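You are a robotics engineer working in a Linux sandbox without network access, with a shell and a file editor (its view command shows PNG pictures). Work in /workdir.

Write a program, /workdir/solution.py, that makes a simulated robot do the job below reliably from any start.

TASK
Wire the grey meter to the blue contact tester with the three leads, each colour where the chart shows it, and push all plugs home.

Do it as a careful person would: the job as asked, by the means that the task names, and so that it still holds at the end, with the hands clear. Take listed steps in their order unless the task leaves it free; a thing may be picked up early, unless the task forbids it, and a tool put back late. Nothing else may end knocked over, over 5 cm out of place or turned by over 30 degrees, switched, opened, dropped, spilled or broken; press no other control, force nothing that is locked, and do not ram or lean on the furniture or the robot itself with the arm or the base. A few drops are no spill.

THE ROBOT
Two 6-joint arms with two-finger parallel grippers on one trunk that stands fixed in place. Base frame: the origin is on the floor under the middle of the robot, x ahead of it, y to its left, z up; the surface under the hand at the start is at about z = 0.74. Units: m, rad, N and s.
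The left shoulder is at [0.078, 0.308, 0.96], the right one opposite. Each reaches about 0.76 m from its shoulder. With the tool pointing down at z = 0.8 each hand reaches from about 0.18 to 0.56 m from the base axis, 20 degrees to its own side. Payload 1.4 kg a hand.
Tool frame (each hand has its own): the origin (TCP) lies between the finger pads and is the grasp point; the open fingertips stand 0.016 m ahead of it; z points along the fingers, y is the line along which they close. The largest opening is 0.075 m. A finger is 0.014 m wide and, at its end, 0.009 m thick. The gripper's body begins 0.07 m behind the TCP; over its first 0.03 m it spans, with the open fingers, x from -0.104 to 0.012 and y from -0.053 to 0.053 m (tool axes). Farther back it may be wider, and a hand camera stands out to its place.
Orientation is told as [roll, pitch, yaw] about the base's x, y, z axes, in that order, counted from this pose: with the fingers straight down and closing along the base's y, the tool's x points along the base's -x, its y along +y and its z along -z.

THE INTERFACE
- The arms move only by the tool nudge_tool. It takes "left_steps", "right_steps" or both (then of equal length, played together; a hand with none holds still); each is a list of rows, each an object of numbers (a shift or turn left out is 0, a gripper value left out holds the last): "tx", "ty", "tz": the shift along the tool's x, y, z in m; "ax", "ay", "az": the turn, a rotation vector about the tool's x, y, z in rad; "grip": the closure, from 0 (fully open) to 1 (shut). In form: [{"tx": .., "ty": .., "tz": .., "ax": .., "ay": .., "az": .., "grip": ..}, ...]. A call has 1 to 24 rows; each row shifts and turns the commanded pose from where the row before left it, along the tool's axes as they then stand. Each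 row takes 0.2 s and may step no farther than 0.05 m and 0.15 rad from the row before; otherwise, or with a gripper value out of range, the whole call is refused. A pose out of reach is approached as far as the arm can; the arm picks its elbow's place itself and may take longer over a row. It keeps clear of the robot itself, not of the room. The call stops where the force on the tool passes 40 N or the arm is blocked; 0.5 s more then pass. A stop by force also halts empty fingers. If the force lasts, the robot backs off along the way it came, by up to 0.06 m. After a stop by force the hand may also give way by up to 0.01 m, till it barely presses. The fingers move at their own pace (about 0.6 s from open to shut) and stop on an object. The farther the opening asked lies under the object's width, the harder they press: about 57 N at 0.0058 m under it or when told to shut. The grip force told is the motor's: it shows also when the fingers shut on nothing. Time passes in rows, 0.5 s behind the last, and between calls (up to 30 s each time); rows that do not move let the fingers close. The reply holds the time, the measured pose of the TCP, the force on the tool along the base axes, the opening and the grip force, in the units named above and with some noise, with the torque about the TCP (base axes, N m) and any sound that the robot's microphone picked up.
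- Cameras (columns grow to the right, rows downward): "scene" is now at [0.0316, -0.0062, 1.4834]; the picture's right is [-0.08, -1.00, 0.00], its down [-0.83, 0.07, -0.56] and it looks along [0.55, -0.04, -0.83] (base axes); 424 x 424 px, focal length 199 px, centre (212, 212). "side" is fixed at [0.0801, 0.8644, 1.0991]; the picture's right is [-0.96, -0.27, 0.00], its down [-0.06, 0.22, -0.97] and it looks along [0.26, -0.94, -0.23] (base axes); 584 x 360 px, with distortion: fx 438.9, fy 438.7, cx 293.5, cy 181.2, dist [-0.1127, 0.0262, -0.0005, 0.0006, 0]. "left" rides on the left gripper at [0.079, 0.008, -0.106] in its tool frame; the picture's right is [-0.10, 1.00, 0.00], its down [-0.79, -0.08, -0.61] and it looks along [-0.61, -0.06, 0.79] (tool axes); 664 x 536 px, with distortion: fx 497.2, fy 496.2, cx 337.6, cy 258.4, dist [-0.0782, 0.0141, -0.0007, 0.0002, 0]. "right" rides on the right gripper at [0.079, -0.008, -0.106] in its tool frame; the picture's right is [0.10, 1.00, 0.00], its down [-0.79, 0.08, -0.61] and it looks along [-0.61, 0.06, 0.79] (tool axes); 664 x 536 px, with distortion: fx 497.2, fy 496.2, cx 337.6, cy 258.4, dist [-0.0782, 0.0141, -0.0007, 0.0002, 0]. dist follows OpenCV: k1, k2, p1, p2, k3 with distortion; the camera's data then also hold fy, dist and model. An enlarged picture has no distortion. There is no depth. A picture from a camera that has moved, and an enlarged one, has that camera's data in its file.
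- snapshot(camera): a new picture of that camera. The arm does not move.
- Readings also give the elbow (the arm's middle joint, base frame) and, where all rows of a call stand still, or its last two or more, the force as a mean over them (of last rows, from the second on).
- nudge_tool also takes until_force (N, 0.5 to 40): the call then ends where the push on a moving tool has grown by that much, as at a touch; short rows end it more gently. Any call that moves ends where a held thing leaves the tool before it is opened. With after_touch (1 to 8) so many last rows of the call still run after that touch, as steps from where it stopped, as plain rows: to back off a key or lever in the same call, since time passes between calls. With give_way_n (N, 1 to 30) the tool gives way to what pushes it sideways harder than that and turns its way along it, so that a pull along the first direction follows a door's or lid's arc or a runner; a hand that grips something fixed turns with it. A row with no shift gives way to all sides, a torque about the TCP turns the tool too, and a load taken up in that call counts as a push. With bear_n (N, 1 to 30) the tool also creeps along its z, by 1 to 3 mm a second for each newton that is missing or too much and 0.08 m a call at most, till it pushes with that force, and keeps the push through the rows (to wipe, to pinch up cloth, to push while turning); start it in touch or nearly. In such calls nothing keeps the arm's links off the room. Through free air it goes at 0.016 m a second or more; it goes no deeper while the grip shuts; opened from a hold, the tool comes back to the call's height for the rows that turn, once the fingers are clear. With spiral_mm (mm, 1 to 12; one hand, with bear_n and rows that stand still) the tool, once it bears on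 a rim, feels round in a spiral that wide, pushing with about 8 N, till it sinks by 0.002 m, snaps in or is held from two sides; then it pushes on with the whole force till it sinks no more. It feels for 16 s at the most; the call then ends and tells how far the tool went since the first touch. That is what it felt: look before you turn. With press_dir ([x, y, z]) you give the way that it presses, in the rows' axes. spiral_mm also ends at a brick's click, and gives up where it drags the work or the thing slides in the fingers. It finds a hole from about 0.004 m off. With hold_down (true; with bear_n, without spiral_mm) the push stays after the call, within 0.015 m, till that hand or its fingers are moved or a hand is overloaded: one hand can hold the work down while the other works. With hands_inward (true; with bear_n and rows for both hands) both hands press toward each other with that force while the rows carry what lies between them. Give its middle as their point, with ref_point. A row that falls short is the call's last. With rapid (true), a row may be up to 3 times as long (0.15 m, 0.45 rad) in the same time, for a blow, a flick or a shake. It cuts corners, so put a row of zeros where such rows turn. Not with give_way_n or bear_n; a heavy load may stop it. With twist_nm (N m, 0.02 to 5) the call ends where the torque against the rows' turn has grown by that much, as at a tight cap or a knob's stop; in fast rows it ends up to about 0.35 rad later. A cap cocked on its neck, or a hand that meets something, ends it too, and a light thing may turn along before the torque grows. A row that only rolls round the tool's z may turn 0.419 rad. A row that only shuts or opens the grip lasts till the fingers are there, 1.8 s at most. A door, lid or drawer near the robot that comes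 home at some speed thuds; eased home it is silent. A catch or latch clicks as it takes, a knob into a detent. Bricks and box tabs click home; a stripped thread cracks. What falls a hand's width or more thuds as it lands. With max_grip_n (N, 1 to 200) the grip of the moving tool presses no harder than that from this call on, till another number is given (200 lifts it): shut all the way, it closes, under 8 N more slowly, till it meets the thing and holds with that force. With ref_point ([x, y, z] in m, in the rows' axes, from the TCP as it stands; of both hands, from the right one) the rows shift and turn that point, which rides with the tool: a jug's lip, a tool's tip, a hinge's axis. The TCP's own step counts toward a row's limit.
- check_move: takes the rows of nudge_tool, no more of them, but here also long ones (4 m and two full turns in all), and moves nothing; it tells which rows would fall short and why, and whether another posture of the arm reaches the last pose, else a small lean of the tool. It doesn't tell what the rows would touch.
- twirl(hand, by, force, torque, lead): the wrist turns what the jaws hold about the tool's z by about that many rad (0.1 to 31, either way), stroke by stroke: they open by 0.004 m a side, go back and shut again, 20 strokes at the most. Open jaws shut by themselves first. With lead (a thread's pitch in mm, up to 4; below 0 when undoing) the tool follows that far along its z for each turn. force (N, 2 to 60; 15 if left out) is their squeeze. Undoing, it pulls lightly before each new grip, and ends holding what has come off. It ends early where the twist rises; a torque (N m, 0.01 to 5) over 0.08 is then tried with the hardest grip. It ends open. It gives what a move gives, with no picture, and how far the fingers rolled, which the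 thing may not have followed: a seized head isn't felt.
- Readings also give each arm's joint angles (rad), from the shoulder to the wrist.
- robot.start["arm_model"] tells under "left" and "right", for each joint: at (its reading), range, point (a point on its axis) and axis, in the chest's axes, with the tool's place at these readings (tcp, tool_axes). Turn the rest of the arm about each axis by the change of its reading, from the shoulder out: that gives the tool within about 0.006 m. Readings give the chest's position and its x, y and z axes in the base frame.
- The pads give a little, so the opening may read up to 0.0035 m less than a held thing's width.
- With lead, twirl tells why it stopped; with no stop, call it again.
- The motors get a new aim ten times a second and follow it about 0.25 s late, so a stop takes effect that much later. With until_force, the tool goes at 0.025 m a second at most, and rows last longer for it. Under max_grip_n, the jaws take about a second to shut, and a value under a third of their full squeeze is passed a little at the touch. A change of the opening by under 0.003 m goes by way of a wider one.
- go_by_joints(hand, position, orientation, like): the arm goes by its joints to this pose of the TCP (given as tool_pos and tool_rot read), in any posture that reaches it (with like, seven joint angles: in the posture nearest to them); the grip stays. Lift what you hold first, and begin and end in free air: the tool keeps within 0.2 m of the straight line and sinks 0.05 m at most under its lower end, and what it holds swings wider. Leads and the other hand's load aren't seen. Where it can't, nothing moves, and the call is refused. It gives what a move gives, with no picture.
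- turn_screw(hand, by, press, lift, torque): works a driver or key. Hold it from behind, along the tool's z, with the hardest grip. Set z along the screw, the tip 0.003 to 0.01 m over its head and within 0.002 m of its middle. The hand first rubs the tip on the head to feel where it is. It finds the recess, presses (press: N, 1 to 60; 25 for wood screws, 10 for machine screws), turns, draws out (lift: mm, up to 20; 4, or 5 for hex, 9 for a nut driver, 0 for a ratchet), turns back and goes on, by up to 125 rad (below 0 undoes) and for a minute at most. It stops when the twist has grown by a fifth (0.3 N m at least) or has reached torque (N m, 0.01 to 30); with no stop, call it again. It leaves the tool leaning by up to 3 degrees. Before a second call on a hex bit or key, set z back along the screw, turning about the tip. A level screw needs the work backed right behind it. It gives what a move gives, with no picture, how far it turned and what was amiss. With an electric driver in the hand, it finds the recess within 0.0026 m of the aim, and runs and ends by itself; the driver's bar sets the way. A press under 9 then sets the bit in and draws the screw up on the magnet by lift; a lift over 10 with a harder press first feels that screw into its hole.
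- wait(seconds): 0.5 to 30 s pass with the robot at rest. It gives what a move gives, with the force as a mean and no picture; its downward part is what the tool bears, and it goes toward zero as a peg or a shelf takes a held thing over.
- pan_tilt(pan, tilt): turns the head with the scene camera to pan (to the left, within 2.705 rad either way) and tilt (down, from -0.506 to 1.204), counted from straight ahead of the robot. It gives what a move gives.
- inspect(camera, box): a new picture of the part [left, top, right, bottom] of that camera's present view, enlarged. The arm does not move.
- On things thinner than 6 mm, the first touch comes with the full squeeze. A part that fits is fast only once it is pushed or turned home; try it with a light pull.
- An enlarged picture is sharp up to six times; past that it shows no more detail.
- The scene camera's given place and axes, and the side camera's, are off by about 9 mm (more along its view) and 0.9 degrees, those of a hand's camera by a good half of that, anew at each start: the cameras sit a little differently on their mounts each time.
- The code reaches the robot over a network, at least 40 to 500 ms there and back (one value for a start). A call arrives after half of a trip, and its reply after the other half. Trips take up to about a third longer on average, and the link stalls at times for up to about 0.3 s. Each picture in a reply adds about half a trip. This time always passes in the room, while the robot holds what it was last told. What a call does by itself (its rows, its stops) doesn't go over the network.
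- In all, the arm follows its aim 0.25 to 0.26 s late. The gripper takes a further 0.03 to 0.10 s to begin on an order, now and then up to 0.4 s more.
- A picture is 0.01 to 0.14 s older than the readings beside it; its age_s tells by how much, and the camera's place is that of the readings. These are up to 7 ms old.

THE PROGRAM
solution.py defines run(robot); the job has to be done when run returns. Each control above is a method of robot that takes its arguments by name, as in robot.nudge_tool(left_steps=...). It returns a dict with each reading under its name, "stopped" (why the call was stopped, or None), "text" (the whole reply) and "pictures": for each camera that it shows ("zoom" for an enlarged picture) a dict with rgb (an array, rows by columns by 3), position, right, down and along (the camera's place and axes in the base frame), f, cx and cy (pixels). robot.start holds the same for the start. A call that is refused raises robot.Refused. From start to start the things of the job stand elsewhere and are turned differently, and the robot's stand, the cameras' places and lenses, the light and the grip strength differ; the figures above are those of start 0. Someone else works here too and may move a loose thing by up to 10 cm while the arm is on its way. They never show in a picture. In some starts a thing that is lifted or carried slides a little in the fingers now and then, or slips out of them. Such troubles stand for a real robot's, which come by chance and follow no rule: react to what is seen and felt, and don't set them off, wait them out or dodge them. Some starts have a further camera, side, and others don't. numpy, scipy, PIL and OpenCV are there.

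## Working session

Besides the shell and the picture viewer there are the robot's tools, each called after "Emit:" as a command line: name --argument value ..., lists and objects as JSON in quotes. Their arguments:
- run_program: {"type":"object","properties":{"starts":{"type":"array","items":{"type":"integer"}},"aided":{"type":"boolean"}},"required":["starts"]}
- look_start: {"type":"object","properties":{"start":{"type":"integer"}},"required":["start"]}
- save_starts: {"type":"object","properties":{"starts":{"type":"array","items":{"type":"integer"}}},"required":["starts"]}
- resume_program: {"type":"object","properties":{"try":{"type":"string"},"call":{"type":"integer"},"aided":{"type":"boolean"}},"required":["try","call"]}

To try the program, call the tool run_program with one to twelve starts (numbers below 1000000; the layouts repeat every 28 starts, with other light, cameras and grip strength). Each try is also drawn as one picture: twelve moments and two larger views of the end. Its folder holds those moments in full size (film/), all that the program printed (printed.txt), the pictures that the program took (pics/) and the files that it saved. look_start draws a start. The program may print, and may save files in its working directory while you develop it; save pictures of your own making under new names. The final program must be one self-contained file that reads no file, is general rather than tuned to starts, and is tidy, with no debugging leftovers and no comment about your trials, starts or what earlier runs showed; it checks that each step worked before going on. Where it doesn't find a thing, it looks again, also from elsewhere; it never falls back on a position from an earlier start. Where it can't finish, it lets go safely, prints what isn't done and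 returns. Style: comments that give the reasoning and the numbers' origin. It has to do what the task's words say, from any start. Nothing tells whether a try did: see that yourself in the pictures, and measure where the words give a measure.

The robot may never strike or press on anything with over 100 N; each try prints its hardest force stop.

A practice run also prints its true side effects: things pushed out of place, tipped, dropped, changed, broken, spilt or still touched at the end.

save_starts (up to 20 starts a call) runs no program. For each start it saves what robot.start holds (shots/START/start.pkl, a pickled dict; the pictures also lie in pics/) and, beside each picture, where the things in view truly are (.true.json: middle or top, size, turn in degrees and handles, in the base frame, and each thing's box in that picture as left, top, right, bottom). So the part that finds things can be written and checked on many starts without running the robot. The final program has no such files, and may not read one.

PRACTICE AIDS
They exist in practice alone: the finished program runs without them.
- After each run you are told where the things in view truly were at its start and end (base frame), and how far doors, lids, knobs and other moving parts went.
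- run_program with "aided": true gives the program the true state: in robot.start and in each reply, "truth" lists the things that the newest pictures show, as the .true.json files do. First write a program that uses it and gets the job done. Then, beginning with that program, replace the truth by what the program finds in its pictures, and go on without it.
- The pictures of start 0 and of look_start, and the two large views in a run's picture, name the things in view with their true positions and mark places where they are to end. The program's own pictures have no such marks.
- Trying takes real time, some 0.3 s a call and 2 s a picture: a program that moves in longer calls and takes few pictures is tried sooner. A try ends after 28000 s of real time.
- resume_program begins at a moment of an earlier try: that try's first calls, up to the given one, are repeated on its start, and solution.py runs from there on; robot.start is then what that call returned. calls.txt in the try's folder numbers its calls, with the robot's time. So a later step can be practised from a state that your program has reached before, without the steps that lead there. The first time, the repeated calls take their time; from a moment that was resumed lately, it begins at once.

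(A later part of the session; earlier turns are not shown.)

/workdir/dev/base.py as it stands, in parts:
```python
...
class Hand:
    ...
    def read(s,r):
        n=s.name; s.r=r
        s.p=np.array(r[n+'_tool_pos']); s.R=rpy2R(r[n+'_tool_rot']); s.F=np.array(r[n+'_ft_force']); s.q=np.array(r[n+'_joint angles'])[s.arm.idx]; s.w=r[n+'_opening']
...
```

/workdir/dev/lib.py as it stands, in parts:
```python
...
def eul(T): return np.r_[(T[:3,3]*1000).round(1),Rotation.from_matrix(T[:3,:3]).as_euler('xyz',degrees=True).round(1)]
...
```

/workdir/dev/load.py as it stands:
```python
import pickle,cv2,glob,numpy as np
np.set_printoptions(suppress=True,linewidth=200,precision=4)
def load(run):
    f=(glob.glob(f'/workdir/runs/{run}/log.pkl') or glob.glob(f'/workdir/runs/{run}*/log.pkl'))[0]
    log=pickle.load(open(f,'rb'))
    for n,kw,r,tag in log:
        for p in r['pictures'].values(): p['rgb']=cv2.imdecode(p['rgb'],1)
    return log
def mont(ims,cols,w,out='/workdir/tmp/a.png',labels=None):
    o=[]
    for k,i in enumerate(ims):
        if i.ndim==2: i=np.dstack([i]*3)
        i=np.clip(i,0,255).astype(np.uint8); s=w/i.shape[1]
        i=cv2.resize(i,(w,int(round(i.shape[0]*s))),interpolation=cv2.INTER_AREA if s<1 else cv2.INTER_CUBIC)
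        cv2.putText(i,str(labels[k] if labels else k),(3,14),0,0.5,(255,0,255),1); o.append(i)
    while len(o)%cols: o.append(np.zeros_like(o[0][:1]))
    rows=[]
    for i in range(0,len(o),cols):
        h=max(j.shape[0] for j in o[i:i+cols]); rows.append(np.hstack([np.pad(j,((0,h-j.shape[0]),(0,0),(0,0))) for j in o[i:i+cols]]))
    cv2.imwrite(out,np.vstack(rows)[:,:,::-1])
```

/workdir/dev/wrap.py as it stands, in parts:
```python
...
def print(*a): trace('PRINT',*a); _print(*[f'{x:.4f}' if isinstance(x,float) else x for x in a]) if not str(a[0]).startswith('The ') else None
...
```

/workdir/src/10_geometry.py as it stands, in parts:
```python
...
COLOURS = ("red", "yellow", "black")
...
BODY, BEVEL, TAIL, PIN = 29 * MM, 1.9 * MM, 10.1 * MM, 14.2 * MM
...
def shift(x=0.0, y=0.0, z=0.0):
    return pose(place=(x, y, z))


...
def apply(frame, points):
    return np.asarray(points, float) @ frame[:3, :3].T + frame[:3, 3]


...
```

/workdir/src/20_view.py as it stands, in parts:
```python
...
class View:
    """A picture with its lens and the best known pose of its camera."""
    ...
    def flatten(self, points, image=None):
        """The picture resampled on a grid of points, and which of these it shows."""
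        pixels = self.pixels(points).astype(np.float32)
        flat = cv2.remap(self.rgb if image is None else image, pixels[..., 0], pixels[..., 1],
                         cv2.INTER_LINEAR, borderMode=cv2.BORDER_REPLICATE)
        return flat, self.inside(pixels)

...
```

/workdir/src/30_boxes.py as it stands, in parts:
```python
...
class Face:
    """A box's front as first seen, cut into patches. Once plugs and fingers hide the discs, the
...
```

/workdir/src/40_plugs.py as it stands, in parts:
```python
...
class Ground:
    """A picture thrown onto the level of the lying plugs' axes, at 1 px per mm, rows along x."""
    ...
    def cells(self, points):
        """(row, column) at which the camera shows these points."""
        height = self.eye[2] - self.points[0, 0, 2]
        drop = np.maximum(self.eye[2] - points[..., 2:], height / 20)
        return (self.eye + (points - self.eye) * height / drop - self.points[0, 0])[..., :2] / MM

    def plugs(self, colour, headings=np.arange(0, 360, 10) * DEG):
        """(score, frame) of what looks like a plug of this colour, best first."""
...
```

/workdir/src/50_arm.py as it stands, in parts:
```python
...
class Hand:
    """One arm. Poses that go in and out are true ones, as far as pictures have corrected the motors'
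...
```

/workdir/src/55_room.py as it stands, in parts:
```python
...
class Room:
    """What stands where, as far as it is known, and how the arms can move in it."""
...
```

```bash
cd /workdir && cat src/50_arm.py src/55_room.py; cat dev/logger.py dev/wrap.py tmp/v.py dev/lib.py
```

```text
# ---------------------------------------------------------------- the arms

WIDEST = 75 * MM
# The corner of a fingertip on the camera's side, in the tool frame, and how far its highest point in
# a picture lies outside the pad. With a leaning tool this corner is the hand's lowest point.
TIP, TIP_OUTSIDE = np.array([6.5, 0, 14.5]) * MM, 1.8 * MM
# N m per rad, from the joints' give under a known push. The wrist is soft: 10 N turn it by 9 degrees.
STIFFNESS = np.array([350, 250, 350, 13, 13.5, 12])


class Trouble(Exception):
    """A step did not work."""


class Chain:
    """An arm's joints, from robot.start["arm_model"]: one upright axis, three parallel ones that work in
    an upright plane, and two that meet in the wrist's centre in that plane."""

    JOINTS = [0, 1, 3, 4, 5, 6]       # the third of the seven readings belongs to no joint

    def __init__(self, start, side):
        model = start["arm_model"][side]
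        chest = pose(np.array(start["chest axes"]).T, start["chest position"])
        self.at, self.limits, points, axes = (np.array(model[key])[self.JOINTS]
                                              for key in ("at", "range", "point", "axis"))
        self.points, self.axes = apply(chest, points), unit(axes @ chest[:3, :3].T)
        self.tool = chest @ pose(Rotation.from_matrix(np.array(model["tool_axes"]).T).as_matrix(),
                                 model["tcp"])
        wrist = self.points[5] + self.axes[5] * (self.axes[5] @ (self.points[4] - self.points[5]))
        self.wrist = apply(inverse(self.tool), wrist)
        self.lengths = np.linalg.norm(np.diff([*self.points[1:4], wrist], axis=0), axis=1)
        # The two arms are mirror images: some of their axes point the other way.
        across = np.cross(UP, wrist - self.points[0])
        usual = [UP, across, across, across, np.cross(across, wrist - self.points[3]), self.tool[:3, 2]]
        self.signs, self.zero = np.sign((self.axes * usual).sum(1)), 0.0
        self.zero = self.at - self.solve([self.tool])[0][0]

    def forward(self, angles):
        """The tool's pose, and a point and the direction of each axis."""
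        frame, points, axes = np.eye(4), [], []
        for point, axis, angle in zip(self.points, self.axes, angles - self.at):
            points.append(apply(frame, point))
            axes.append(frame[:3, :3] @ axis)
            rotation = turn(axis * angle)
            frame = frame @ pose(rotation, point - rotation @ point)
        return frame @ self.tool, np.array(points), np.array(axes)

    def solve(self, tools):
        """For each pose: the joint angles, the least room (rad) to a joint's end, which is below 0 out of
        reach, and points along the arm from the elbow to the wrist."""
        def dot(a, b):
            return (a * b).sum(-1)
        tools, (upper, fore, last) = np.asarray(tools), self.lengths
        wrist = tools[:, :3, :3] @ self.wrist + tools[:, :3, 3]
        out = unit((wrist - self.points[0]) * [1, 1, 0])
        side = np.cross(UP, out)
        lateral = dot(tools[:, :3, 2], side)
        down = unit(tools[:, :3, 2] - lateral[:, None] * side)
        ahead, offset = np.cross(down, side), self.points[1] - self.points[0]
        shoulder, knuckle = self.points[0] + out * np.hypot(*offset[:2]) + UP * offset[2], wrist - last * down
        span = np.linalg.norm(knuckle - shoulder, axis=1)
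        bend = np.arccos(np.clip((span ** 2 - upper ** 2 - fore ** 2) / (2 * upper * fore), -1, 1))
        rise = np.arctan2((knuckle - shoulder)[:, 2], dot(knuckle - shoulder, out)) \
            + np.arctan2(fore * np.sin(bend), upper + fore * np.cos(bend))
        angles = self.zero + self.signs * np.c_[
            np.arctan2(out[:, 1], out[:, 0]), -rise, bend, rise - bend - np.arctan2(dot(down, out), -down[:, 2]),
            -np.arcsin(np.clip(lateral, -1, 1)),
            np.arctan2(dot(ahead, tools[:, :3, 1]), -dot(ahead, tools[:, :3, 0]))]
        angles = (angles + np.pi) % (2 * np.pi) - np.pi
        room = np.minimum(angles - self.limits[:, 0], self.limits[:, 1] - angles).min(1)
        elbow = shoulder + upper * (out * np.cos(rise)[:, None] + UP * np.sin(rise)[:, None])
        links = np.stack([*np.linspace(elbow, knuckle, 5), wrist], 1)
        # Near full stretch the elbow's angle says little: count 2 mm of spare length as 0.01 rad.
        return angles, np.minimum(room, (upper + fore - span) / 0.2), links


class Hand:
    """One arm. Poses that go in and out are true ones, as far as pictures have corrected the motors'
    readings (tilt, sag) and the camera's place on the gripper (mount)."""

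    def __init__(self, robot, side):
        self.robot, self.side = robot, side
        self.chain = Chain(robot.start, side)
        self.tilt, self.sag, self.levelled = np.eye(3), 0.0, False
        self.note(robot.start)
        self.aim = self.read
        self.mount = inverse(self.read) @ View(robot.start["pictures"][side]).frame
        self.mount_known = False
        self.held = None              # the pose of a held plug in the tool frame

    def note(self, reply):
        rotation = Rotation.from_euler("xyz", reply[self.side + "_tool_rot"]).as_matrix()
        self.read = pose(rotation @ leaning(0), reply[self.side + "_tool_pos"])
        self.opening = reply[self.side + "_opening"]
        self.force = np.array(reply[self.side + "_ft_force"])
        self.heard = str(reply.get("heard", ""))

    @property
    def pose(self):
        return pose(self.tilt @ self.read[:3, :3], self.read[:3, 3] - UP * self.sag)

    def as_read(self, true):
        read = np.array(true)
        read[..., :3, :3] = self.tilt.T @ read[..., :3, :3]
        read[..., 2, 3] += self.sag
        return read

    def level_on(self, seen, heading):
        """Correct the readings by a box's face, which in truth stands upright at the sockets' height with
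        this heading. Returns the face's frame as the corrected hand sees it."""
        fix, tool = turn(UP * heading) @ seen[:3, :3].T, self.pose[:3, 3]
        place = tool + fix @ (seen[:3, 3] - tool)
        self.tilt, self.sag, self.levelled = fix @ self.tilt, self.sag + place[2] - SOCKET_Z, True
        return level([*place[:2], SOCKET_Z], heading)

    def send(self, rows):
        for first in range(0, len(rows), 24):
            reply = self.robot.nudge_tool(**{self.side + "_steps": rows[first:first + 24]})
            self.note(reply)
            if reply["stopped"] or "out of reach" in reply["text"]:
                self.aim = self.read  # the robot now aims at where the tool stands
                raise Trouble(f"the {self.side} arm was {reply['stopped'] or 'sent out of reach'}")

    def steer(self, aims, step):
        """Lead the aim through these aims in straight legs, by rows of at most this step."""
        rows, start = [], self.aim
        for aim in aims:
            swing, way = turn_of(start[:3, :3].T @ aim[:3, :3]), aim[:3, 3] - start[:3, 3]
            count = int(max(np.linalg.norm(way) / step, np.linalg.norm(swing) / min(8 * step, 0.14))) + 1
            for i in range(count):
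                along = (start[:3, :3] @ turn(swing * i / count)).T @ way
                rows.append(dict(zip(("tx", "ty", "tz", "ax", "ay", "az"),
                                     map(float, np.r_[along, swing] / count))))
            start = aim
        self.send(rows)
        self.aim = start

    def move(self, *poses, step=15 * MM):
        self.steer(self.as_read(poses), step)
        # In free air the tool rests up to 10 mm off its aim. More means that the robot has held the aim back.
        if distance(self.aim, self.read) > 12 * MM:
            self.aim = self.read
            self.steer(self.as_read(poses[-1:]), step)
            if distance(self.aim, self.read) > 20 * MM:
                self.aim = self.read
                raise Trouble(f"the {self.side} arm did not get where it was sent")

    def nudge(self, way):
        """Shift the aim along the base axes, keeping whatever lead it has on the tool."""
        self.steer([shift(*way) @ self.aim], 5 * MM)

    def settle(self, target, within):
        """Joint friction leaves the tool some millimetres off its aim: work that off, unless it touches."""
        self.steer([shift(*(self.aim - self.read)[:3, 3]) @ self.as_read(target)], 10 * MM)
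        for _ in range(6):
            miss = target[:3, 3] - self.pose[:3, 3]
            if np.linalg.norm(miss) < within or np.linalg.norm(self.force) > 9:
                break
            self.nudge(0.7 * np.clip(miss, -4 * MM, 4 * MM))

    def lower(self, target, spare=0.5 * MM):
        """Feel for the table, which should lie this far under the hand at the target, and rise by as much.
        Returns how far above the target the hand then stands."""
        touch = shift(z=-spare) @ target
        self.settle(shift(z=15 * MM) @ touch, 2 * MM)
        self.settle(shift(z=3.5 * MM) @ touch, 0.7 * MM)
        free = min(self.force[2], 2)
        for _ in range(10):
            miss = touch[:3, 3] - self.pose[:3, 3]
            if miss[2] > 2.5 * MM or self.force[2] > free + 5:
                break
            self.nudge([*0.5 * miss[:2], -MM])
        high = self.pose[2, 3] - touch[2, 3]
        self.nudge(spare * UP)
        if spare > MM:
            self.settle(shift(z=high) @ target, 0.7 * MM)
        return high

    def press(self, target, point, force, lead):
        """Aim so that the tool stands at the target while this point of it pushes with this force: each
        joint is sent ahead by as much as it gives under its share of the load."""
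        aim = self.as_read(target)
        angles = self.chain.solve([aim])[0][0]
        tool, points, axes = self.chain.forward(angles)
        ahead = self.chain.forward(angles + np.cross(axes, point - points) @ force / STIFFNESS)[0]
        self.steer([shift(*lead) @ ahead @ inverse(tool) @ aim], 4 * MM)

    def grip(self, opening):
        if opening == 0 or abs(opening - self.opening) > 3 * MM:      # a smaller change goes by a wider opening
            self.send([{"grip": float(1 - opening / WIDEST)}])

    def look(self, at=None):
        """A picture of the hand's camera; enlarged to the points at, if these are given."""
        if at is None:
            reply = self.robot.snapshot(camera=self.side)
        else:
            box = View(self.robot.start["pictures"][self.side], self.pose @ self.mount).box_round(at)
            reply = self.robot.inspect(camera=self.side, box=box)
        picture = reply["pictures"][self.side if at is None else "zoom"]
        if self.side + "_tool_pos" in reply:
            self.note(reply)
        return View(picture, self.pose @ self.mount)

    def find_mount(self, view):
        """The camera sits up to a centimetre off its given place: the fingertips in its picture tell."""
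        tips = None if self.mount_known else self.tips_seen(view)
        if tips is not None:
            self.mount, self.mount_known = shift(*(TIP - tips)) @ self.mount, True

    def tips_seen(self, view):
        """Where the picture puts the middle between the fingertips, in the tool frame; None if they do
        not stand out. The fingers are dark wedges that point to the top of the picture."""
        light = view.rgb.max(2)
        smooth = np.log(cv2.blur(light, (3, 3)) + 5)
        y, x = np.mgrid[-14:15, -14:15]
        wedge, clear = (y > 2) & (np.abs(x) < 2 + y / 6), (np.hypot(x, y) > 5) & (y < np.abs(x) - 9)
        score = cv2.erode(smooth, clear.astype(np.uint8), borderType=cv2.BORDER_REPLICATE) \
            - cv2.dilate(smooth, wedge.astype(np.uint8), borderType=cv2.BORDER_REPLICATE)
        half, tips = self.opening / 2 + TIP_OUTSIDE, []
        for u, v in view.pixels(apply(self.pose, TIP + [[0, -half, 0], [0, half, 0]])).astype(int):
            found = peaks(score[v - 55:v + 56, u - 55:u + 56], 0.25, 1, 1)     # 55 px are 15 mm
            if not found:
                return None
            u, v = u + found[0][1] - 55, v + found[0][0] - 55
            fine = cv2.resize(light[v - 10:v + 11, u - 8:u + 9], None, fx=4, fy=4,
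                              interpolation=cv2.INTER_CUBIC)
            rows, columns = np.nonzero(fine < (np.median(fine[:16]) + np.percentile(fine, 5)) / 2)
            if len(rows) == 0:
                return None
            top = [columns[rows < rows.min() + 5].mean() + 0.5, rows.min()]
            tips.append(np.array(top) / 4 - 0.5 + [u - 8, v - 10])
        rays = view.rays(tips) @ self.pose[:3, :3]
        rays /= np.linalg.norm(rays[:, [0, 2]], axis=1, keepdims=True)
        left, right = self.mount[:3, 3] + rays * 2 * half / (rays[1, 1] - rays[0, 1])
        return (left + right) / 2 if np.abs(right - left)[[0, 2]].max() < 1.5 * MM else None


# ---------------------------------------------------------------- the room

def skin(*spans):
    """Points about 12 mm apart on a cuboid whose spans are given in mm."""
    lines = [np.linspace(low, high, int((high - low) / 12) + 2) for low, high in spans]
    points = np.array(list(itertools.product(*lines)))
    return points[np.any((points == points.min(0)) | (points == points.max(0)), axis=1)] * MM


# The hand in the tool frame, from the robot's description, from pictures and from where it touches. A
# finger widens in steps toward its root; its y counts from its pad.
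FINGER = np.vstack([skin((-7, 7), (0, 9), (8.3, 14.5)), skin((-34.5, 7), (0, 15), (-12.8, 8.3)),
                    skin((-57.4, 9), (0, 24), (-35, -12.8)), skin((-94, 12), (0, 28), (-70, -35))])
PALM = np.vstack([skin((-104, 12), (-53, 53), (-100, -70)), skin((-77, -11), (-33, 33), (-200, -100)),
                  skin((-11, 70), (-15, 15), (-135, -105)), skin((70, 102), (-25, 25), (-131, -99))])
ARM_RADII = np.array([60, 50, 45, 45, 45, 45]) * MM       # elbow, along the forearm, wrist
PLUG = cuboid((REAR - TAIL, PIN), (-FLAT, FLAT), (-FLAT, FLAT))


def hand_points(opening):
    finger = FINGER + [0, opening / 2, 0]
    return np.vstack([finger, finger * [1, -1, 1], PALM])


def outside(points, frame, spans):
    """How far points lie outside a cuboid (at least); below 0 inside it."""
    local, (low, high) = apply(inverse(frame), points), np.transpose(spans)
    x, y, z = np.moveaxis(np.maximum(low - local, local - high), -1, 0)
    return np.maximum(np.maximum(x, y), z)


class Room:
    """What stands where, as far as it is known, and how the arms can move in it."""

    def __init__(self, hands):
        self.shoulders = [hand.chain.points[0] for hand in hands]
        self.boxes, self.faces = {}, {}
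        self.middle = None            # on the table between the boxes' fronts, x toward the chart
        self.wall = None
        self.seated = set()           # the jobs that are done

    def socket(self, job):
        return self.boxes[job.box] @ shift(y=SOCKET_Y[job.socket])

    def on_table(self, points):
        """The table is about 0.8 m wide, and reaches from the plate to just behind the boxes."""
        depth, width = apply(inverse(self.middle), points)[..., 0], apply(inverse(self.wall), points)[..., 1]
        return (depth > -0.34) & (depth < 0.16) & (width > 3 * MM) & (width < 0.85)

    def screens(self):
        """The corners of things that hide the table behind them."""
        return [box_corners(name, frame, 3 * MM) for name, frame in self.boxes.items()] \
            + [apply(self.socket(job), PLUG * 1.4) for job in self.seated]

    def obstacles(self):
        """(frame, spans) of everything that the arms have to keep off, except the table."""
        wide, high = (-2, 2), (-1, 2)
        found = [(np.eye(4), PLATE), (self.wall, (wide, (-1, 0), high)), (self.middle, ((0.18, 1), wide, high))]
        found += [(shift(*place[:2]), ((-0.05, 0.05), (-0.05, 0.05), (0.85, 1.0))) for place in self.shoulders]
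        found += [(frame, box_spans(name)) for name, frame in self.boxes.items()]
        found += [(self.socket(job), ((REAR - TAIL, 0), (-FLAT, FLAT), (-FLAT, FLAT))) for job in self.seated]
        return found

    def gaps(self, points):
        return np.min([outside(points, *obstacle) for obstacle in self.obstacles()], axis=0)

    def in_sight(self, eye, point):
        return self.gaps(np.linspace(point, eye, 60)[:-6]).min() > 5 * MM

    def margins(self, hand, poses, opening, held=None):
        """For each pose: the room in the joints (rad), the gap (m) between arm and obstacles, and the
        arm's height over the table."""
        def placed(frames):
            return points @ frames[:, :3, :3].transpose(0, 2, 1) + frames[:, None, :3, 3]
        poses, points = np.asarray(poses), hand_points(opening)
        if held is not None:
            points = np.vstack([points, apply(held, PLUG)])
        _, room, links = hand.chain.solve(hand.as_read(poses))
        # The robot keeps off its plate by its own readings, so the hand must be clear as read too.
        gap = np.min([self.gaps(placed(poses)).min(1), (self.gaps(links) - ARM_RADII).min(1),
                      outside(placed(hand.as_read(poses)), np.eye(4), PLATE).min(1) + 2 * MM], axis=0)
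        return room, gap, placed(poses)[..., 2].min(1) - TABLE

    def strain(self, hand, poses, opening, least=5 * MM):
        """0 where the arm can take all these poses with ease, up to 2 where it just can, else infinite."""
        if hand.chain.solve(hand.as_read(poses))[1].min() < 0.03:
            return np.inf
        room, gap, _ = (margin.min() for margin in self.margins(hand, poses, opening))
        return np.inf if gap < least else max(1 - room / 0.2, 0) + max(1 - gap / (25 * MM), 0)

    def easiest(self, hand, stations, least):
        """The stations that the hand can take, the easiest first; among equals the earlier."""
        strains = [self.strain(hand, [station], hand.opening, least) + 0.02 * i for i, station in enumerate(stations)]
        return [stations[i] for i in np.argsort(strains) if strains[i] < np.inf]

    def lookouts(self, hand, point, heading):
        """Poses in which the hand's camera shows this point of the table in the middle of the half of its
        picture that the fingers leave free. That is 66 degrees down when the fingers hang straight."""
        stations = []
        for swing, height, lean in itertools.product(np.array([0, 25, -25, 50, -50, 90, -90, 140, -140]) * DEG,
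                                                     (0.075, 0.135), np.array([20, 0, 35]) * DEG):
            eye = leaning(lean) @ hand.mount[:3, 3]
            back = (height + eye[2]) / np.tan(66 * DEG - lean) + eye[0]
            station = level(point, heading + swing) @ pose(leaning(lean), [-back, 0, height])
            if self.in_sight((station @ hand.mount)[:3, 3], point):
                stations.append(station)
        return self.easiest(hand, stations, 12 * MM)

    def way(self, hand, goal):
        """Legs of poses from the hand to the goal: straight up, across by the joints and straight down,
        at the lowest height that keeps 30 mm off everything, or as far off as the two ends are."""
        best = (-np.inf, None)
        for height in TABLE + np.array([0, 0.07, 0.11, 0.15, 0.2, 0.26, 0.33]):
            tops = [shift(z=max(height - end[2, 3], 0)) @ end for end in (hand.pose, goal)]
            angles = hand.chain.solve(hand.as_read(tops))[0]
            count = int(max(distance(*tops) / 0.03, np.ptp(angles, axis=0).max() / 0.1)) + 2
            across = np.array([hand.chain.forward(step)[0] for step in np.linspace(*angles, count)])
            across[:, :3, :3], across[:, 2, 3] = hand.tilt @ across[:, :3, :3], across[:, 2, 3] - hand.sag
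            poses = [*np.linspace(hand.pose, tops[0], 6), *across, *np.linspace(tops[1], goal, 6)]
            room, gap, heights = self.margins(hand, poses, hand.opening, hand.held)
            spare = min(gap.min() - min(gap[0], gap[-1], 30 * MM), heights[6:-6].min() - 30 * MM)
            if room.min() > min(room[0], 0) - 0.001 and spare > best[0]:
                best = spare, [[tops[0]], across[1:], [goal]], gap.min() - min(gap[0], gap[-1], 3 * MM)
                if spare > -MM:
                    break
        if best[1] is None or best[2] < -MM:
            raise Trouble(f"no free way for the {hand.side} arm")
        return best[1]

    def travel(self, hand, goal):
        """Each leg is a call of its own, because the arm cuts corners within a call."""
        for leg, step in zip(self.way(hand, goal), (25 * MM, 45 * MM, 20 * MM)):
            if len(leg) > 1 or distance(leg[0], hand.pose) > 8 * MM:
                hand.move(*leg, step=step)


class Logged:
    """development only: keeps every reply"""
    def __init__(s,robot):
        s._r=robot; s.start=robot.start; s.Refused=robot.Refused; s.log=[]; s.tag=''; s._keep('start',{},robot.start)
    def _keep(s,name,kw,r):
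        import cv2
        q={k:v for k,v in r.items() if k!='pictures'}
        q['pictures']={c:{**p,'rgb':cv2.imencode('.png',p['rgb'])[1]} for c,p in r.get('pictures',{}).items()}
        s.log.append((name,kw,q,s.tag))
    def __getattr__(s,name):
        def f(**kw):
            r=getattr(s._r,name)(**kw); s._keep(name,kw,r); return r
        return f
    def dump(s):
        import pickle
        pickle.dump(s.log,open('log.pkl','wb'))


# ---- development wrapper
import pickle,time,traceback
_R=[None]; _T=[]
def eul(T): return np.r_[(T[:3,3]*1000).round(1),Rotation.from_matrix(T[:3,:3]).as_euler('xyz',degrees=True).round(1)]
def trace(*a):
    s=' '.join(f'{x:.2f}' if isinstance(x,float) else str(x) for x in a)
    _T.append(f'[{len(_R[0].log)-1}] '+s)
_look=Hand.look
def _look2(self,at=None):
    import sys
    _R[0].tag=sys._getframe(1).f_code.co_name
    v=_look(self,at); _R[0].log[-1][2]['state']=dict(frame=v.frame,pose=self.pose,held=self.held,opening=self.opening,tilt=self.tilt,sag=self.sag,side=self.side,boxes=dict(_R[1].room.boxes),job=_R[2]); _R[0].tag=''; return v
Hand.look=_look2
_pick=Wiring.pick
def _pick2(self,job,plug,plan):
    _R[2]=tuple(job); return _pick(self,job,plug,plan)
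Wiring.pick=_pick2
_print=print
def print(*a): trace('PRINT',*a); _print(*[f'{x:.4f}' if isinstance(x,float) else x for x in a]) if not str(a[0]).startswith('The ') else None
def run(robot):
    np.set_printoptions(suppress=True,linewidth=200,precision=1)
    robot=Logged(robot); W=Wiring(robot); _R[:]=[robot,W,None]; t=time.process_time()
    try: W.work()
    except Exception: _print(traceback.format_exc()[-700:])
    finally:
        _print('seated',len(W.room.seated),'cpu %.0f'%(time.process_time()-t)); robot.dump(); open('trace.txt','w').write('\n'.join(_T)+'\n')
        pickle.dump(dict(boxes=W.room.boxes,wall=W.room.wall,middle=W.room.middle,head=W.head_error,faces={k:f.__dict__ for k,f in W.room.faces.items()}),open('room.pkl','wb'))
import sys; sys.path.insert(0,'dev')
from load import *
log=load(sys.argv[1]); tags=sys.argv[2].split(','); cols=int(sys.argv[3]); w=int(sys.argv[4])
ims=[];lab=[]
for i,(n,kw,r,tag) in enumerate(log):
    if (tag in tags or 'all' in tags or str(i) in tags) and r['pictures'] and i>0:
        for c,p in r['pictures'].items(): ims.append(p['rgb']); lab.append(f'{i} {kw.get("camera")} {tag}')
print(lab)
mont(ims,cols,w,labels=lab)
import sys,json,time,pickle,glob; sys.path.insert(0,'/workdir/dev')
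from load import *
for f in sorted(glob.glob('/workdir/src/[1-9]*.py')): exec(compile(open(f).read(),f,'exec'))
def start(s): return pickle.load(open(f'/workdir/shots/{s}/start.pkl','rb'))
def things(s):
    th={}
    for c in ['scene','side','left','right']:
        for x in json.load(open(f'/workdir/shots/{s}/pics/000_{c}.true.json'))['things']:
            if 'lead' not in x['name']: th[(x['name'],tuple(np.round(x['centre'],2)))]=x
    return [x for k,x in sorted(th.items())]
def eul(T): return np.r_[(T[:3,3]*1000).round(1),Rotation.from_matrix(T[:3,:3]).as_euler('xyz',degrees=True).round(1)]
def line3(im,v,a,b,col=(0,255,0),k=1):
    p=(v.pixels(np.linspace(a,b,12))+.5)*k-.5
    cv2.polylines(im,[np.round(p*8).astype(np.int32)],False,col,1,cv2.LINE_AA,3)
```

View /workdir/runs/014_start14/film.png

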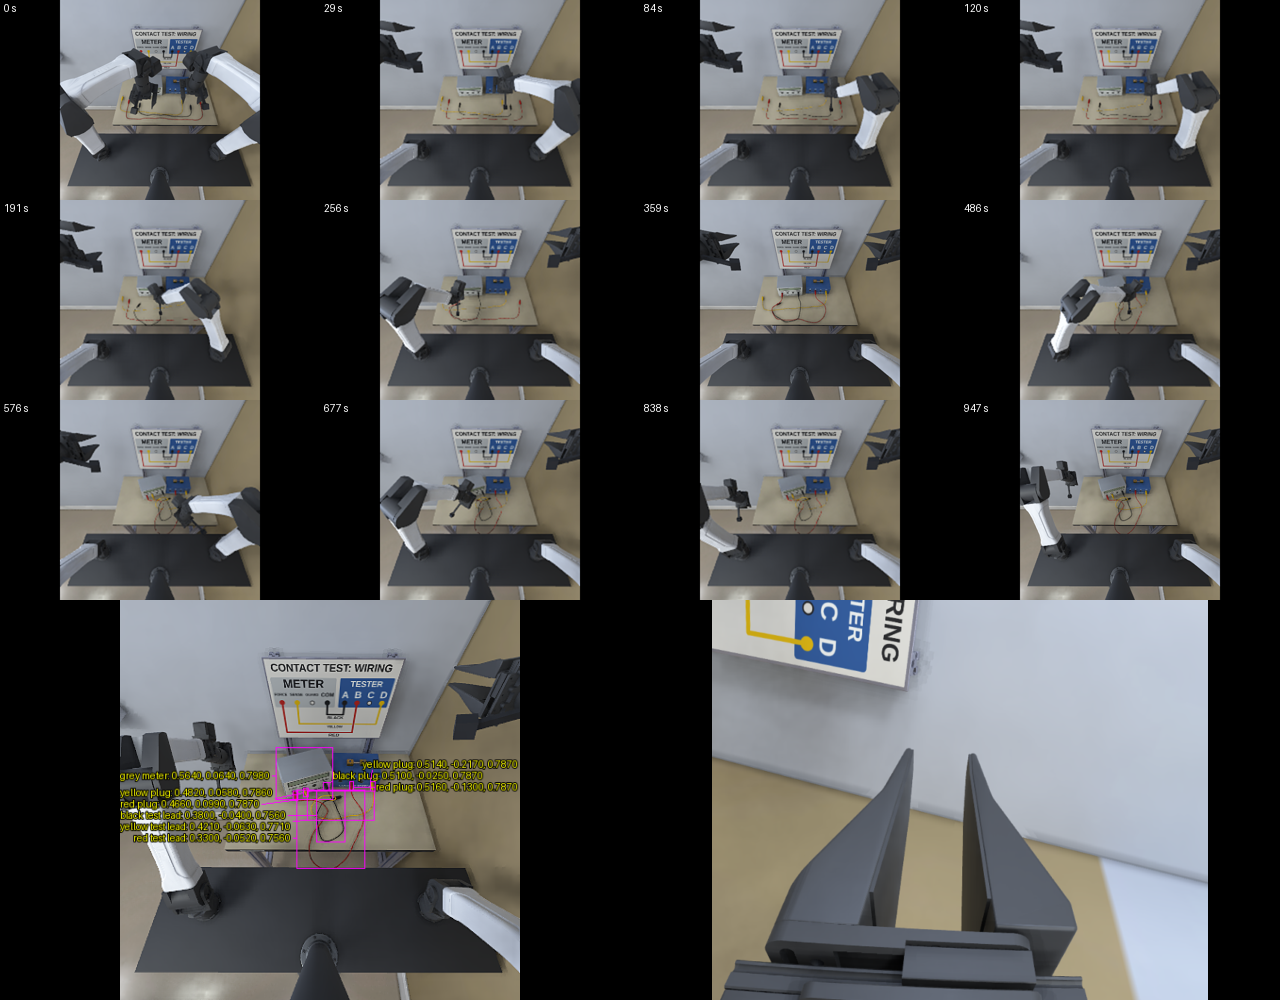

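```bash
cd /workdir && python3 - <<'E'
import sys; sys.path.insert(0,'dev')
from load import *
import numpy as np
log=load('014_start14')
for i in range(288,336):
    n,kw,r,tag=log[i]
    side='left'
    print(i,n,tag,[ (k,len(v)) if isinstance(v,list) and k.endswith('steps') else (k,v) for k,v in kw.items()], r.get('t'), r.get('left_tool_pos'), r.get('left_tool_rot'), r.get('left_ft_force'), r.get('left_opening'), r.get('stopped'), r.get('heard'))
E
python3 tmp/v.py 014_start14 297,300,313 3 620
```

```text
288 nudge_tool  [('left_steps', 5)] 431.6 [0.462, 0.0881, 0.8435] [-0.08, -0.782, 0.183] [-0.7, 0.8, -1.2] 0.0221 None None
289 nudge_tool  [('left_steps', 1)] 432.7 [0.4615, 0.0893, 0.8546] [-0.08, -0.784, 0.185] [-1.6, 1.8, -0.8] 0.0221 None None
290 nudge_tool  [('left_steps', 16)] 436.7 [0.3597, 0.2226, 1.3047] [-1.367, 0.051, 1.386] [0.3, 0.2, -0.5] 0.0221 None None
291 snapshot  [('camera', 'scene')] None None None None None None None
292 inspect  [('camera', 'scene'), ('box', [83, 173, 187, 277])] None None None None None None None
293 inspect  [('camera', 'scene'), ('box', [170, 173, 274, 277])] None None None None None None None
294 inspect  [('camera', 'scene'), ('box', [258, 173, 362, 277])] None None None None None None None
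295 nudge_tool  [('left_steps', 1)] 441.3 [0.3593, 0.223, 1.3045] [-1.365, 0.051, 1.388] [0.8, -0.4, -0.1] 0.0321 None None
296 nudge_tool  [('left_steps', 17)] 445.7 [0.4078, 0.1514, 0.8281] [-0.044, -0.415, -0.421] [0.3, -0.2, 0.5] 0.0321 None None
297 inspect see_plug [('camera', 'left'), ('box', [161, 0, 605, 358])] None None None None None None None
298 nudge_tool  [('left_steps', 8)] 448.9 [0.4221, 0.1494, 0.8153] [-0.054, -0.848, -0.398] [1.2, -1.2, -1.2] 0.0321 None None
299 nudge_tool  [('left_steps', 2)] 450.1 [0.423, 0.1489, 0.7839] [-0.056, -0.854, -0.398] [-0.9, 0.0, 1.2] 0.0321 None None
300 inspect see_plug [('camera', 'left'), ('box', [218, 0, 487, 217])] None None None None None None None
301 nudge_tool  [('left_steps', 2)] 451.9 [0.4215, 0.1489, 0.7721] [-0.054, -0.852, -0.393] [-0.2, 0.3, 1.7] 0.0321 None None
302 nudge_tool  [('left_steps', 2)] 453.0 [0.4232, 0.1474, 0.7629] [-0.056, -0.864, -0.393] [-1.0, 0.4, 2.8] 0.0321 None None
303 nudge_tool  [('left_steps', 1)] 454.0 [0.4237, 0.1478, 0.7622] [-0.056, -0.871, -0.391] [-1.9, 0.9, 5.1] 0.032 None None
304 nudge_tool  [('left_steps', 1)] 454.9 [0.4233, 0.148, 0.7624] [-0.056, -0.878, -0.391] [0.8, 0.6, 3.6] 0.032 None None
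305 nudge_tool  [('left_steps', 1)] 455.9 [0.423, 0.1484, 0.7626] [-0.056, -0.884, -0.389] [-0.1, 0.2, 3.8] 0.032 None None
306 nudge_tool  [('left_steps', 1)] 456.9 [0.4231, 0.1473, 0.7618] [-0.058, -0.888, -0.389] [-2.3, 0.7, 6.5] 0.032 None None
307 nudge_tool  [('left_steps', 1)] 457.8 [0.4229, 0.1477, 0.762] [-0.058, -0.894, -0.389] [-1.2, 0.6, 5.5] 0.032 None None
308 nudge_tool  [('left_steps', 1)] 458.8 [0.4228, 0.1478, 0.762] [-0.057, -0.899, -0.389] [-0.5, 0.7, 4.9] 0.032 None None
309 nudge_tool  [('left_steps', 1)] 459.8 [0.4224, 0.1474, 0.7616] [-0.058, -0.902, -0.389] [-1.9, 2.2, 7.1] 0.032 None None
310 nudge_tool  [('left_steps', 1)] 460.8 [0.4224, 0.1474, 0.7616] [-0.058, -0.902, -0.389] [-0.5, 1.5, 6.4] 0.032 None None
311 nudge_tool  [('left_steps', 1)] 462.1 [0.4218, 0.1462, 0.7616] [-0.075, -0.901, -0.379] [0.1, -1.2, 4.2] 0.012 None None
312 nudge_tool  [('left_steps', 4)] 463.7 [0.4165, 0.1486, 0.8023] [-0.079, -0.879, -0.378] [0.7, -0.2, -2.7] 0.012 None None
313 inspect check_held [('camera', 'left'), ('box', [275, 144, 405, 249])] None None None None None None None
314 nudge_tool  [('left_steps', 4)] 466.7 [0.4099, 0.1533, 0.8885] [-0.087, -0.846, -0.375] [1.7, -0.7, -4.3] 0.012 None None
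315 nudge_tool  [('left_steps', 11)] 469.6 [0.4514, -0.0351, 0.8755] [0.223, -0.803, -0.092] [-4.3, 13.5, -5.1] 0.012 None None
316 nudge_tool  [('left_steps', 2)] 470.9 [0.4561, -0.0615, 0.8844] [0.066, -0.839, 0.026] [-7.8, 21.6, -10.0] 0.012 None None
317 nudge_tool  [('left_steps', 4)] 473.1 [0.4624, -0.0835, 0.8118] [-0.023, -0.887, 0.103] [-6.7, 22.2, 0.6] 0.0121 None None
318 nudge_tool  [('left_steps', 1)] 474.0 [0.4523, -0.0836, 0.8037] [-0.189, -0.881, 0.213] [1.2, 9.8, -0.4] 0.012 None None
319 nudge_tool  [('left_steps', 1)] 475.0 [0.4522, -0.0833, 0.8027] [-0.187, -0.882, 0.211] [-2.4, 14.4, 1.6] 0.012 None None
320 nudge_tool  [('left_steps', 1)] 476.1 [0.4423, -0.0827, 0.8044] [-0.197, -0.825, 0.185] [-4.7, 15.3, 0.6] 0.012 None None
321 nudge_tool  [('left_steps', 3)] 477.4 [0.4437, -0.0797, 0.7836] [-0.232, -0.833, 0.213] [-1.7, 12.2, 4.8] 0.012 None None
322 nudge_tool  [('left_steps', 2)] 478.6 [0.445, -0.0763, 0.7716] [-0.263, -0.845, 0.239] [-3.5, 11.7, 6.7] 0.012 None None
323 nudge_tool  [('left_steps', 1)] 479.5 [0.4454, -0.075, 0.7707] [-0.285, -0.852, 0.256] [-3.4, 11.7, 7.3] 0.012 None None
324 nudge_tool  [('left_steps', 1)] 480.5 [0.4453, -0.0748, 0.7711] [-0.29, -0.853, 0.26] [-0.9, 7.4, 4.2] 0.012 None None
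325 nudge_tool  [('left_steps', 1)] 481.4 [0.4446, -0.0809, 0.7726] [-0.318, -0.845, 0.265] [-1.6, 5.3, 3.3] 0.0266 None None
326 nudge_tool  [('left_steps', 5)] 483.1 [0.447, -0.1395, 0.8325] [-0.724, -0.764, 0.473] [-0.3, 0.4, -0.5] 0.026 None None
327 nudge_tool  [('left_steps', 5)] 484.9 [0.4456, -0.0854, 0.8121] [-0.349, -0.846, 0.286] [-1.5, 1.5, 1.9] 0.026 None None
328 nudge_tool  [('left_steps', 2)] 486.2 [0.4464, -0.088, 0.8574] [-0.368, -0.85, 0.298] [0.3, 0.2, -0.7] 0.026 None None
329 nudge_tool  [('left_steps', 19)] 490.8 [0.3594, 0.2253, 1.303] [-1.372, 0.059, 1.391] [1.1, -1.3, 2.6] 0.026 None None
330 snapshot  [('camera', 'scene')] None None None None None None None
331 inspect  [('camera', 'scene'), ('box', [83, 173, 187, 277])] None None None None None None None
332 inspect  [('camera', 'scene'), ('box', [170, 173, 274, 277])] None None None None None None None
333 inspect  [('camera', 'scene'), ('box', [258, 173, 362, 277])] None None None None None None None
334 nudge_tool  [('left_steps', 16)] 505.8 [0.387, 0.1404, 0.8889] [-0.057, -0.422, -0.351] [-1.2, 0.4, 1.1] 0.026 None None
335 snapshot search [('camera', 'left')] None None None None None None None
['297 left see_plug', '300 left see_plug', '313 left check_held']
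```

View /workdir/tmp/a.png

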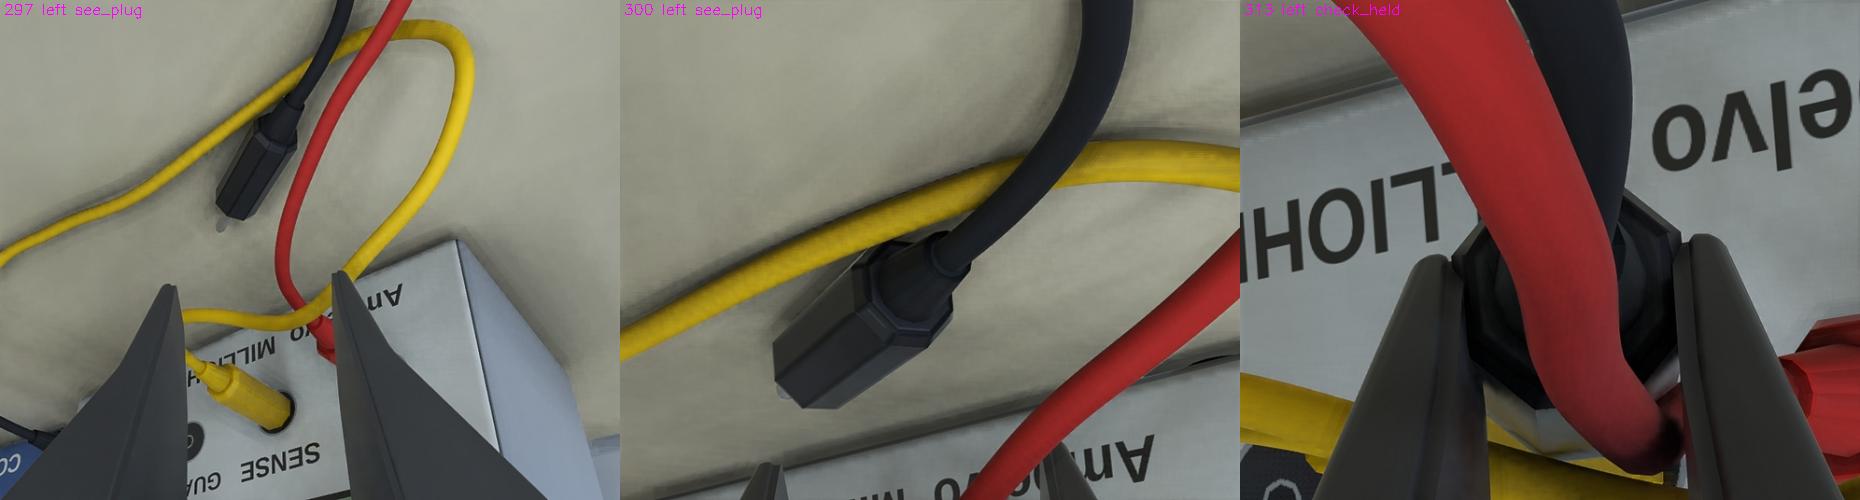

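```bash
cd /workdir && cat dev/load.py && cat >> dev/lib.py <<'E'
class Replay:
    """feeds logged picture replies from index i on"""
    def __init__(s,log,i): s.log=log; s.i=i; s.start=log[0][2]
    def __getattr__(s,name):
        def f(**kw):
            n,k,r,t=s.log[s.i]; s.i+=1; assert n==name,(n,name); return r
        return f
def mosaic(log,i):
    """the head mosaic that begins with the snapshot at index i"""
    view=View(log[i][2]['pictures']['scene'])
    view.rgb=cv2.resize(view.rgb,None,fx=4,fy=4)
    view.size,view.focal,view.centre=view.size*4,view.focal*4,view.centre*4+1.5
    i+=1
    while i<len(log) and log[i][0]=='inspect' and log[i][1]['camera']=='scene':
        tile=View(log[i][2]['pictures']['zoom']); scale=view.focal/tile.focal
        cv2.warpAffine(tile.rgb,np.c_[np.diag(scale),view.centre-scale*tile.centre],tuple(map(int,view.size)),view.rgb,borderMode=cv2.BORDER_TRANSPARENT); i+=1
    return view
def surveys(log): return [i for i,(n,k,r,t) in enumerate(log) if n=='snapshot' and k['camera']=='scene' and i+1<len(log) and log[i+1][0]=='inspect']
def room_of(run,log):
    d=pickle.load(open(f'/workdir/runs/{run}/room.pkl','rb'))
    rb=Replay(log,0); hands=[Hand(rb,s) for s in('left','right')]; room=Room(hands)
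    room.boxes,room.wall,room.middle=d['boxes'],d['wall'],d['middle']
    for k,v in d['faces'].items(): room.faces[k]=Face.__new__(Face); room.faces[k].__dict__=v
    return room,hands,d['head']
np.set_printoptions(suppress=True,linewidth=200,precision=2)
E
cat > tmp/s2.py <<'E'
exec(open('/workdir/dev/lib.py').read())
run=sys.argv[1]; log=load(run); room,hands,head=room_of(run,log); S=surveys(log); print(S)
ims=[]
for i in map(int,sys.argv[2].split(',')):
    v=mosaic(log,i); v.frame=shift(*-head)@v.frame
    g=Ground(v,(room.middle@shift(-0.05))[:3,3],0.5,room)
    flat,_=v.flatten(g.points); flat=np.ascontiguousarray((flat*(0.5+0.5*g.shown[...,None])).astype(np.uint8))
    for c in COLOURS:
        for sc,f in g.plugs(c):
            print(c,round(sc,2),eul(f)[[0,1,5]]); p=g.cells(apply(f,[[0,0,0],[-BODY,0,0]]))[:,::-1].astype(int); cv2.line(flat,tuple(p[0]),tuple(p[1]),(0,255,0),1); cv2.circle(flat,tuple(p[0]),2,(0,255,255),-1)
    ims.append(flat[::-1,::-1][280:850])
cv2.imwrite('tmp/a.png',np.vstack(ims)[...,::-1])
E
python3 tmp/s2.py 014_start14 16,92
```

```text
import pickle,cv2,glob,numpy as np
np.set_printoptions(suppress=True,linewidth=200,precision=4)
def load(run):
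    f=(glob.glob(f'/workdir/runs/{run}/log.pkl') or glob.glob(f'/workdir/runs/{run}*/log.pkl'))[0]
    log=pickle.load(open(f,'rb'))
    for n,kw,r,tag in log:
        for p in r['pictures'].values(): p['rgb']=cv2.imdecode(p['rgb'],1)
    return log
def mont(ims,cols,w,out='/workdir/tmp/a.png',labels=None):
    o=[]
    for k,i in enumerate(ims):
        if i.ndim==2: i=np.dstack([i]*3)
        i=np.clip(i,0,255).astype(np.uint8); s=w/i.shape[1]
        i=cv2.resize(i,(w,int(round(i.shape[0]*s))),interpolation=cv2.INTER_AREA if s<1 else cv2.INTER_CUBIC)
        cv2.putText(i,str(labels[k] if labels else k),(3,14),0,0.5,(255,0,255),1); o.append(i)
    while len(o)%cols: o.append(np.zeros_like(o[0][:1]))
    rows=[]
    for i in range(0,len(o),cols):
        h=max(j.shape[0] for j in o[i:i+cols]); rows.append(np.hstack([np.pad(j,((0,h-j.shape[0]),(0,0),(0,0))) for j in o[i:i+cols]]))
    cv2.imwrite(out,np.vstack(rows)[:,:,::-1])
[4, 7, 16, 93, 146, 193, 242, 291, 330]
red 0.96 [ 462.2 -334.7    0. ]
red 0.95 [470.2 250.3   0. ]
yellow 0.92 [499.2 309.3   0. ]
yellow 0.89 [ 466.2 -187.7    0. ]
black 0.96 [ 414.2 -248.7    0. ]
black 0.83 [ 184.7 -417.2  -90. ]
black 0.79 [435.2 157.3   0. ]Traceback (most recent call last):
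  File "/workdir/tmp/s2.py", line 5, in <module>
    v=mosaic(log,i); v.frame=shift(*-head)@v.frame
  File "<string>", line 24, in mosaic
KeyError: 'scene'
```

View /workdir/tmp/a.png

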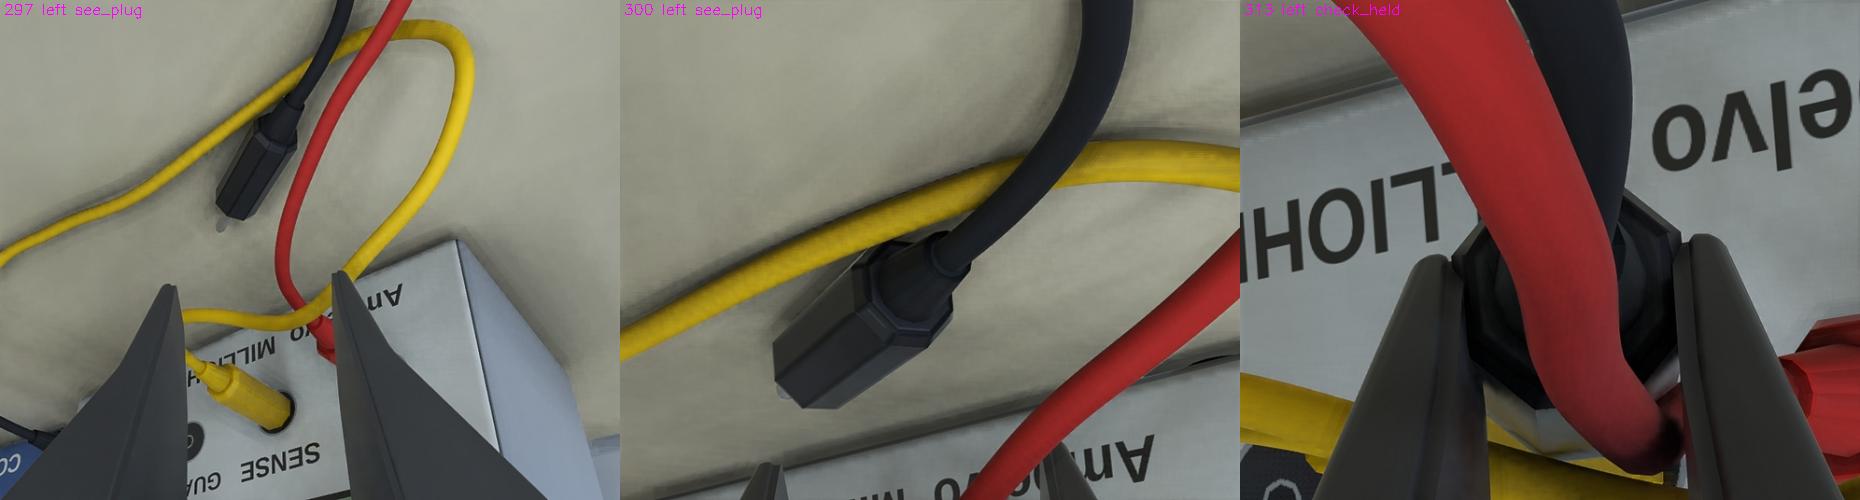

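```bash
cd /workdir && python3 tmp/s2.py 014_start14 16,330 | tail -4
```

```text
black 0.83 [ 184.7 -417.2  -90. ]
black 0.79 [435.2 157.3   0. ]
black 0.84 [ 184.7 -417.2  -90. ]
black 0.72 [485.7 -97.3 -70. ]
```

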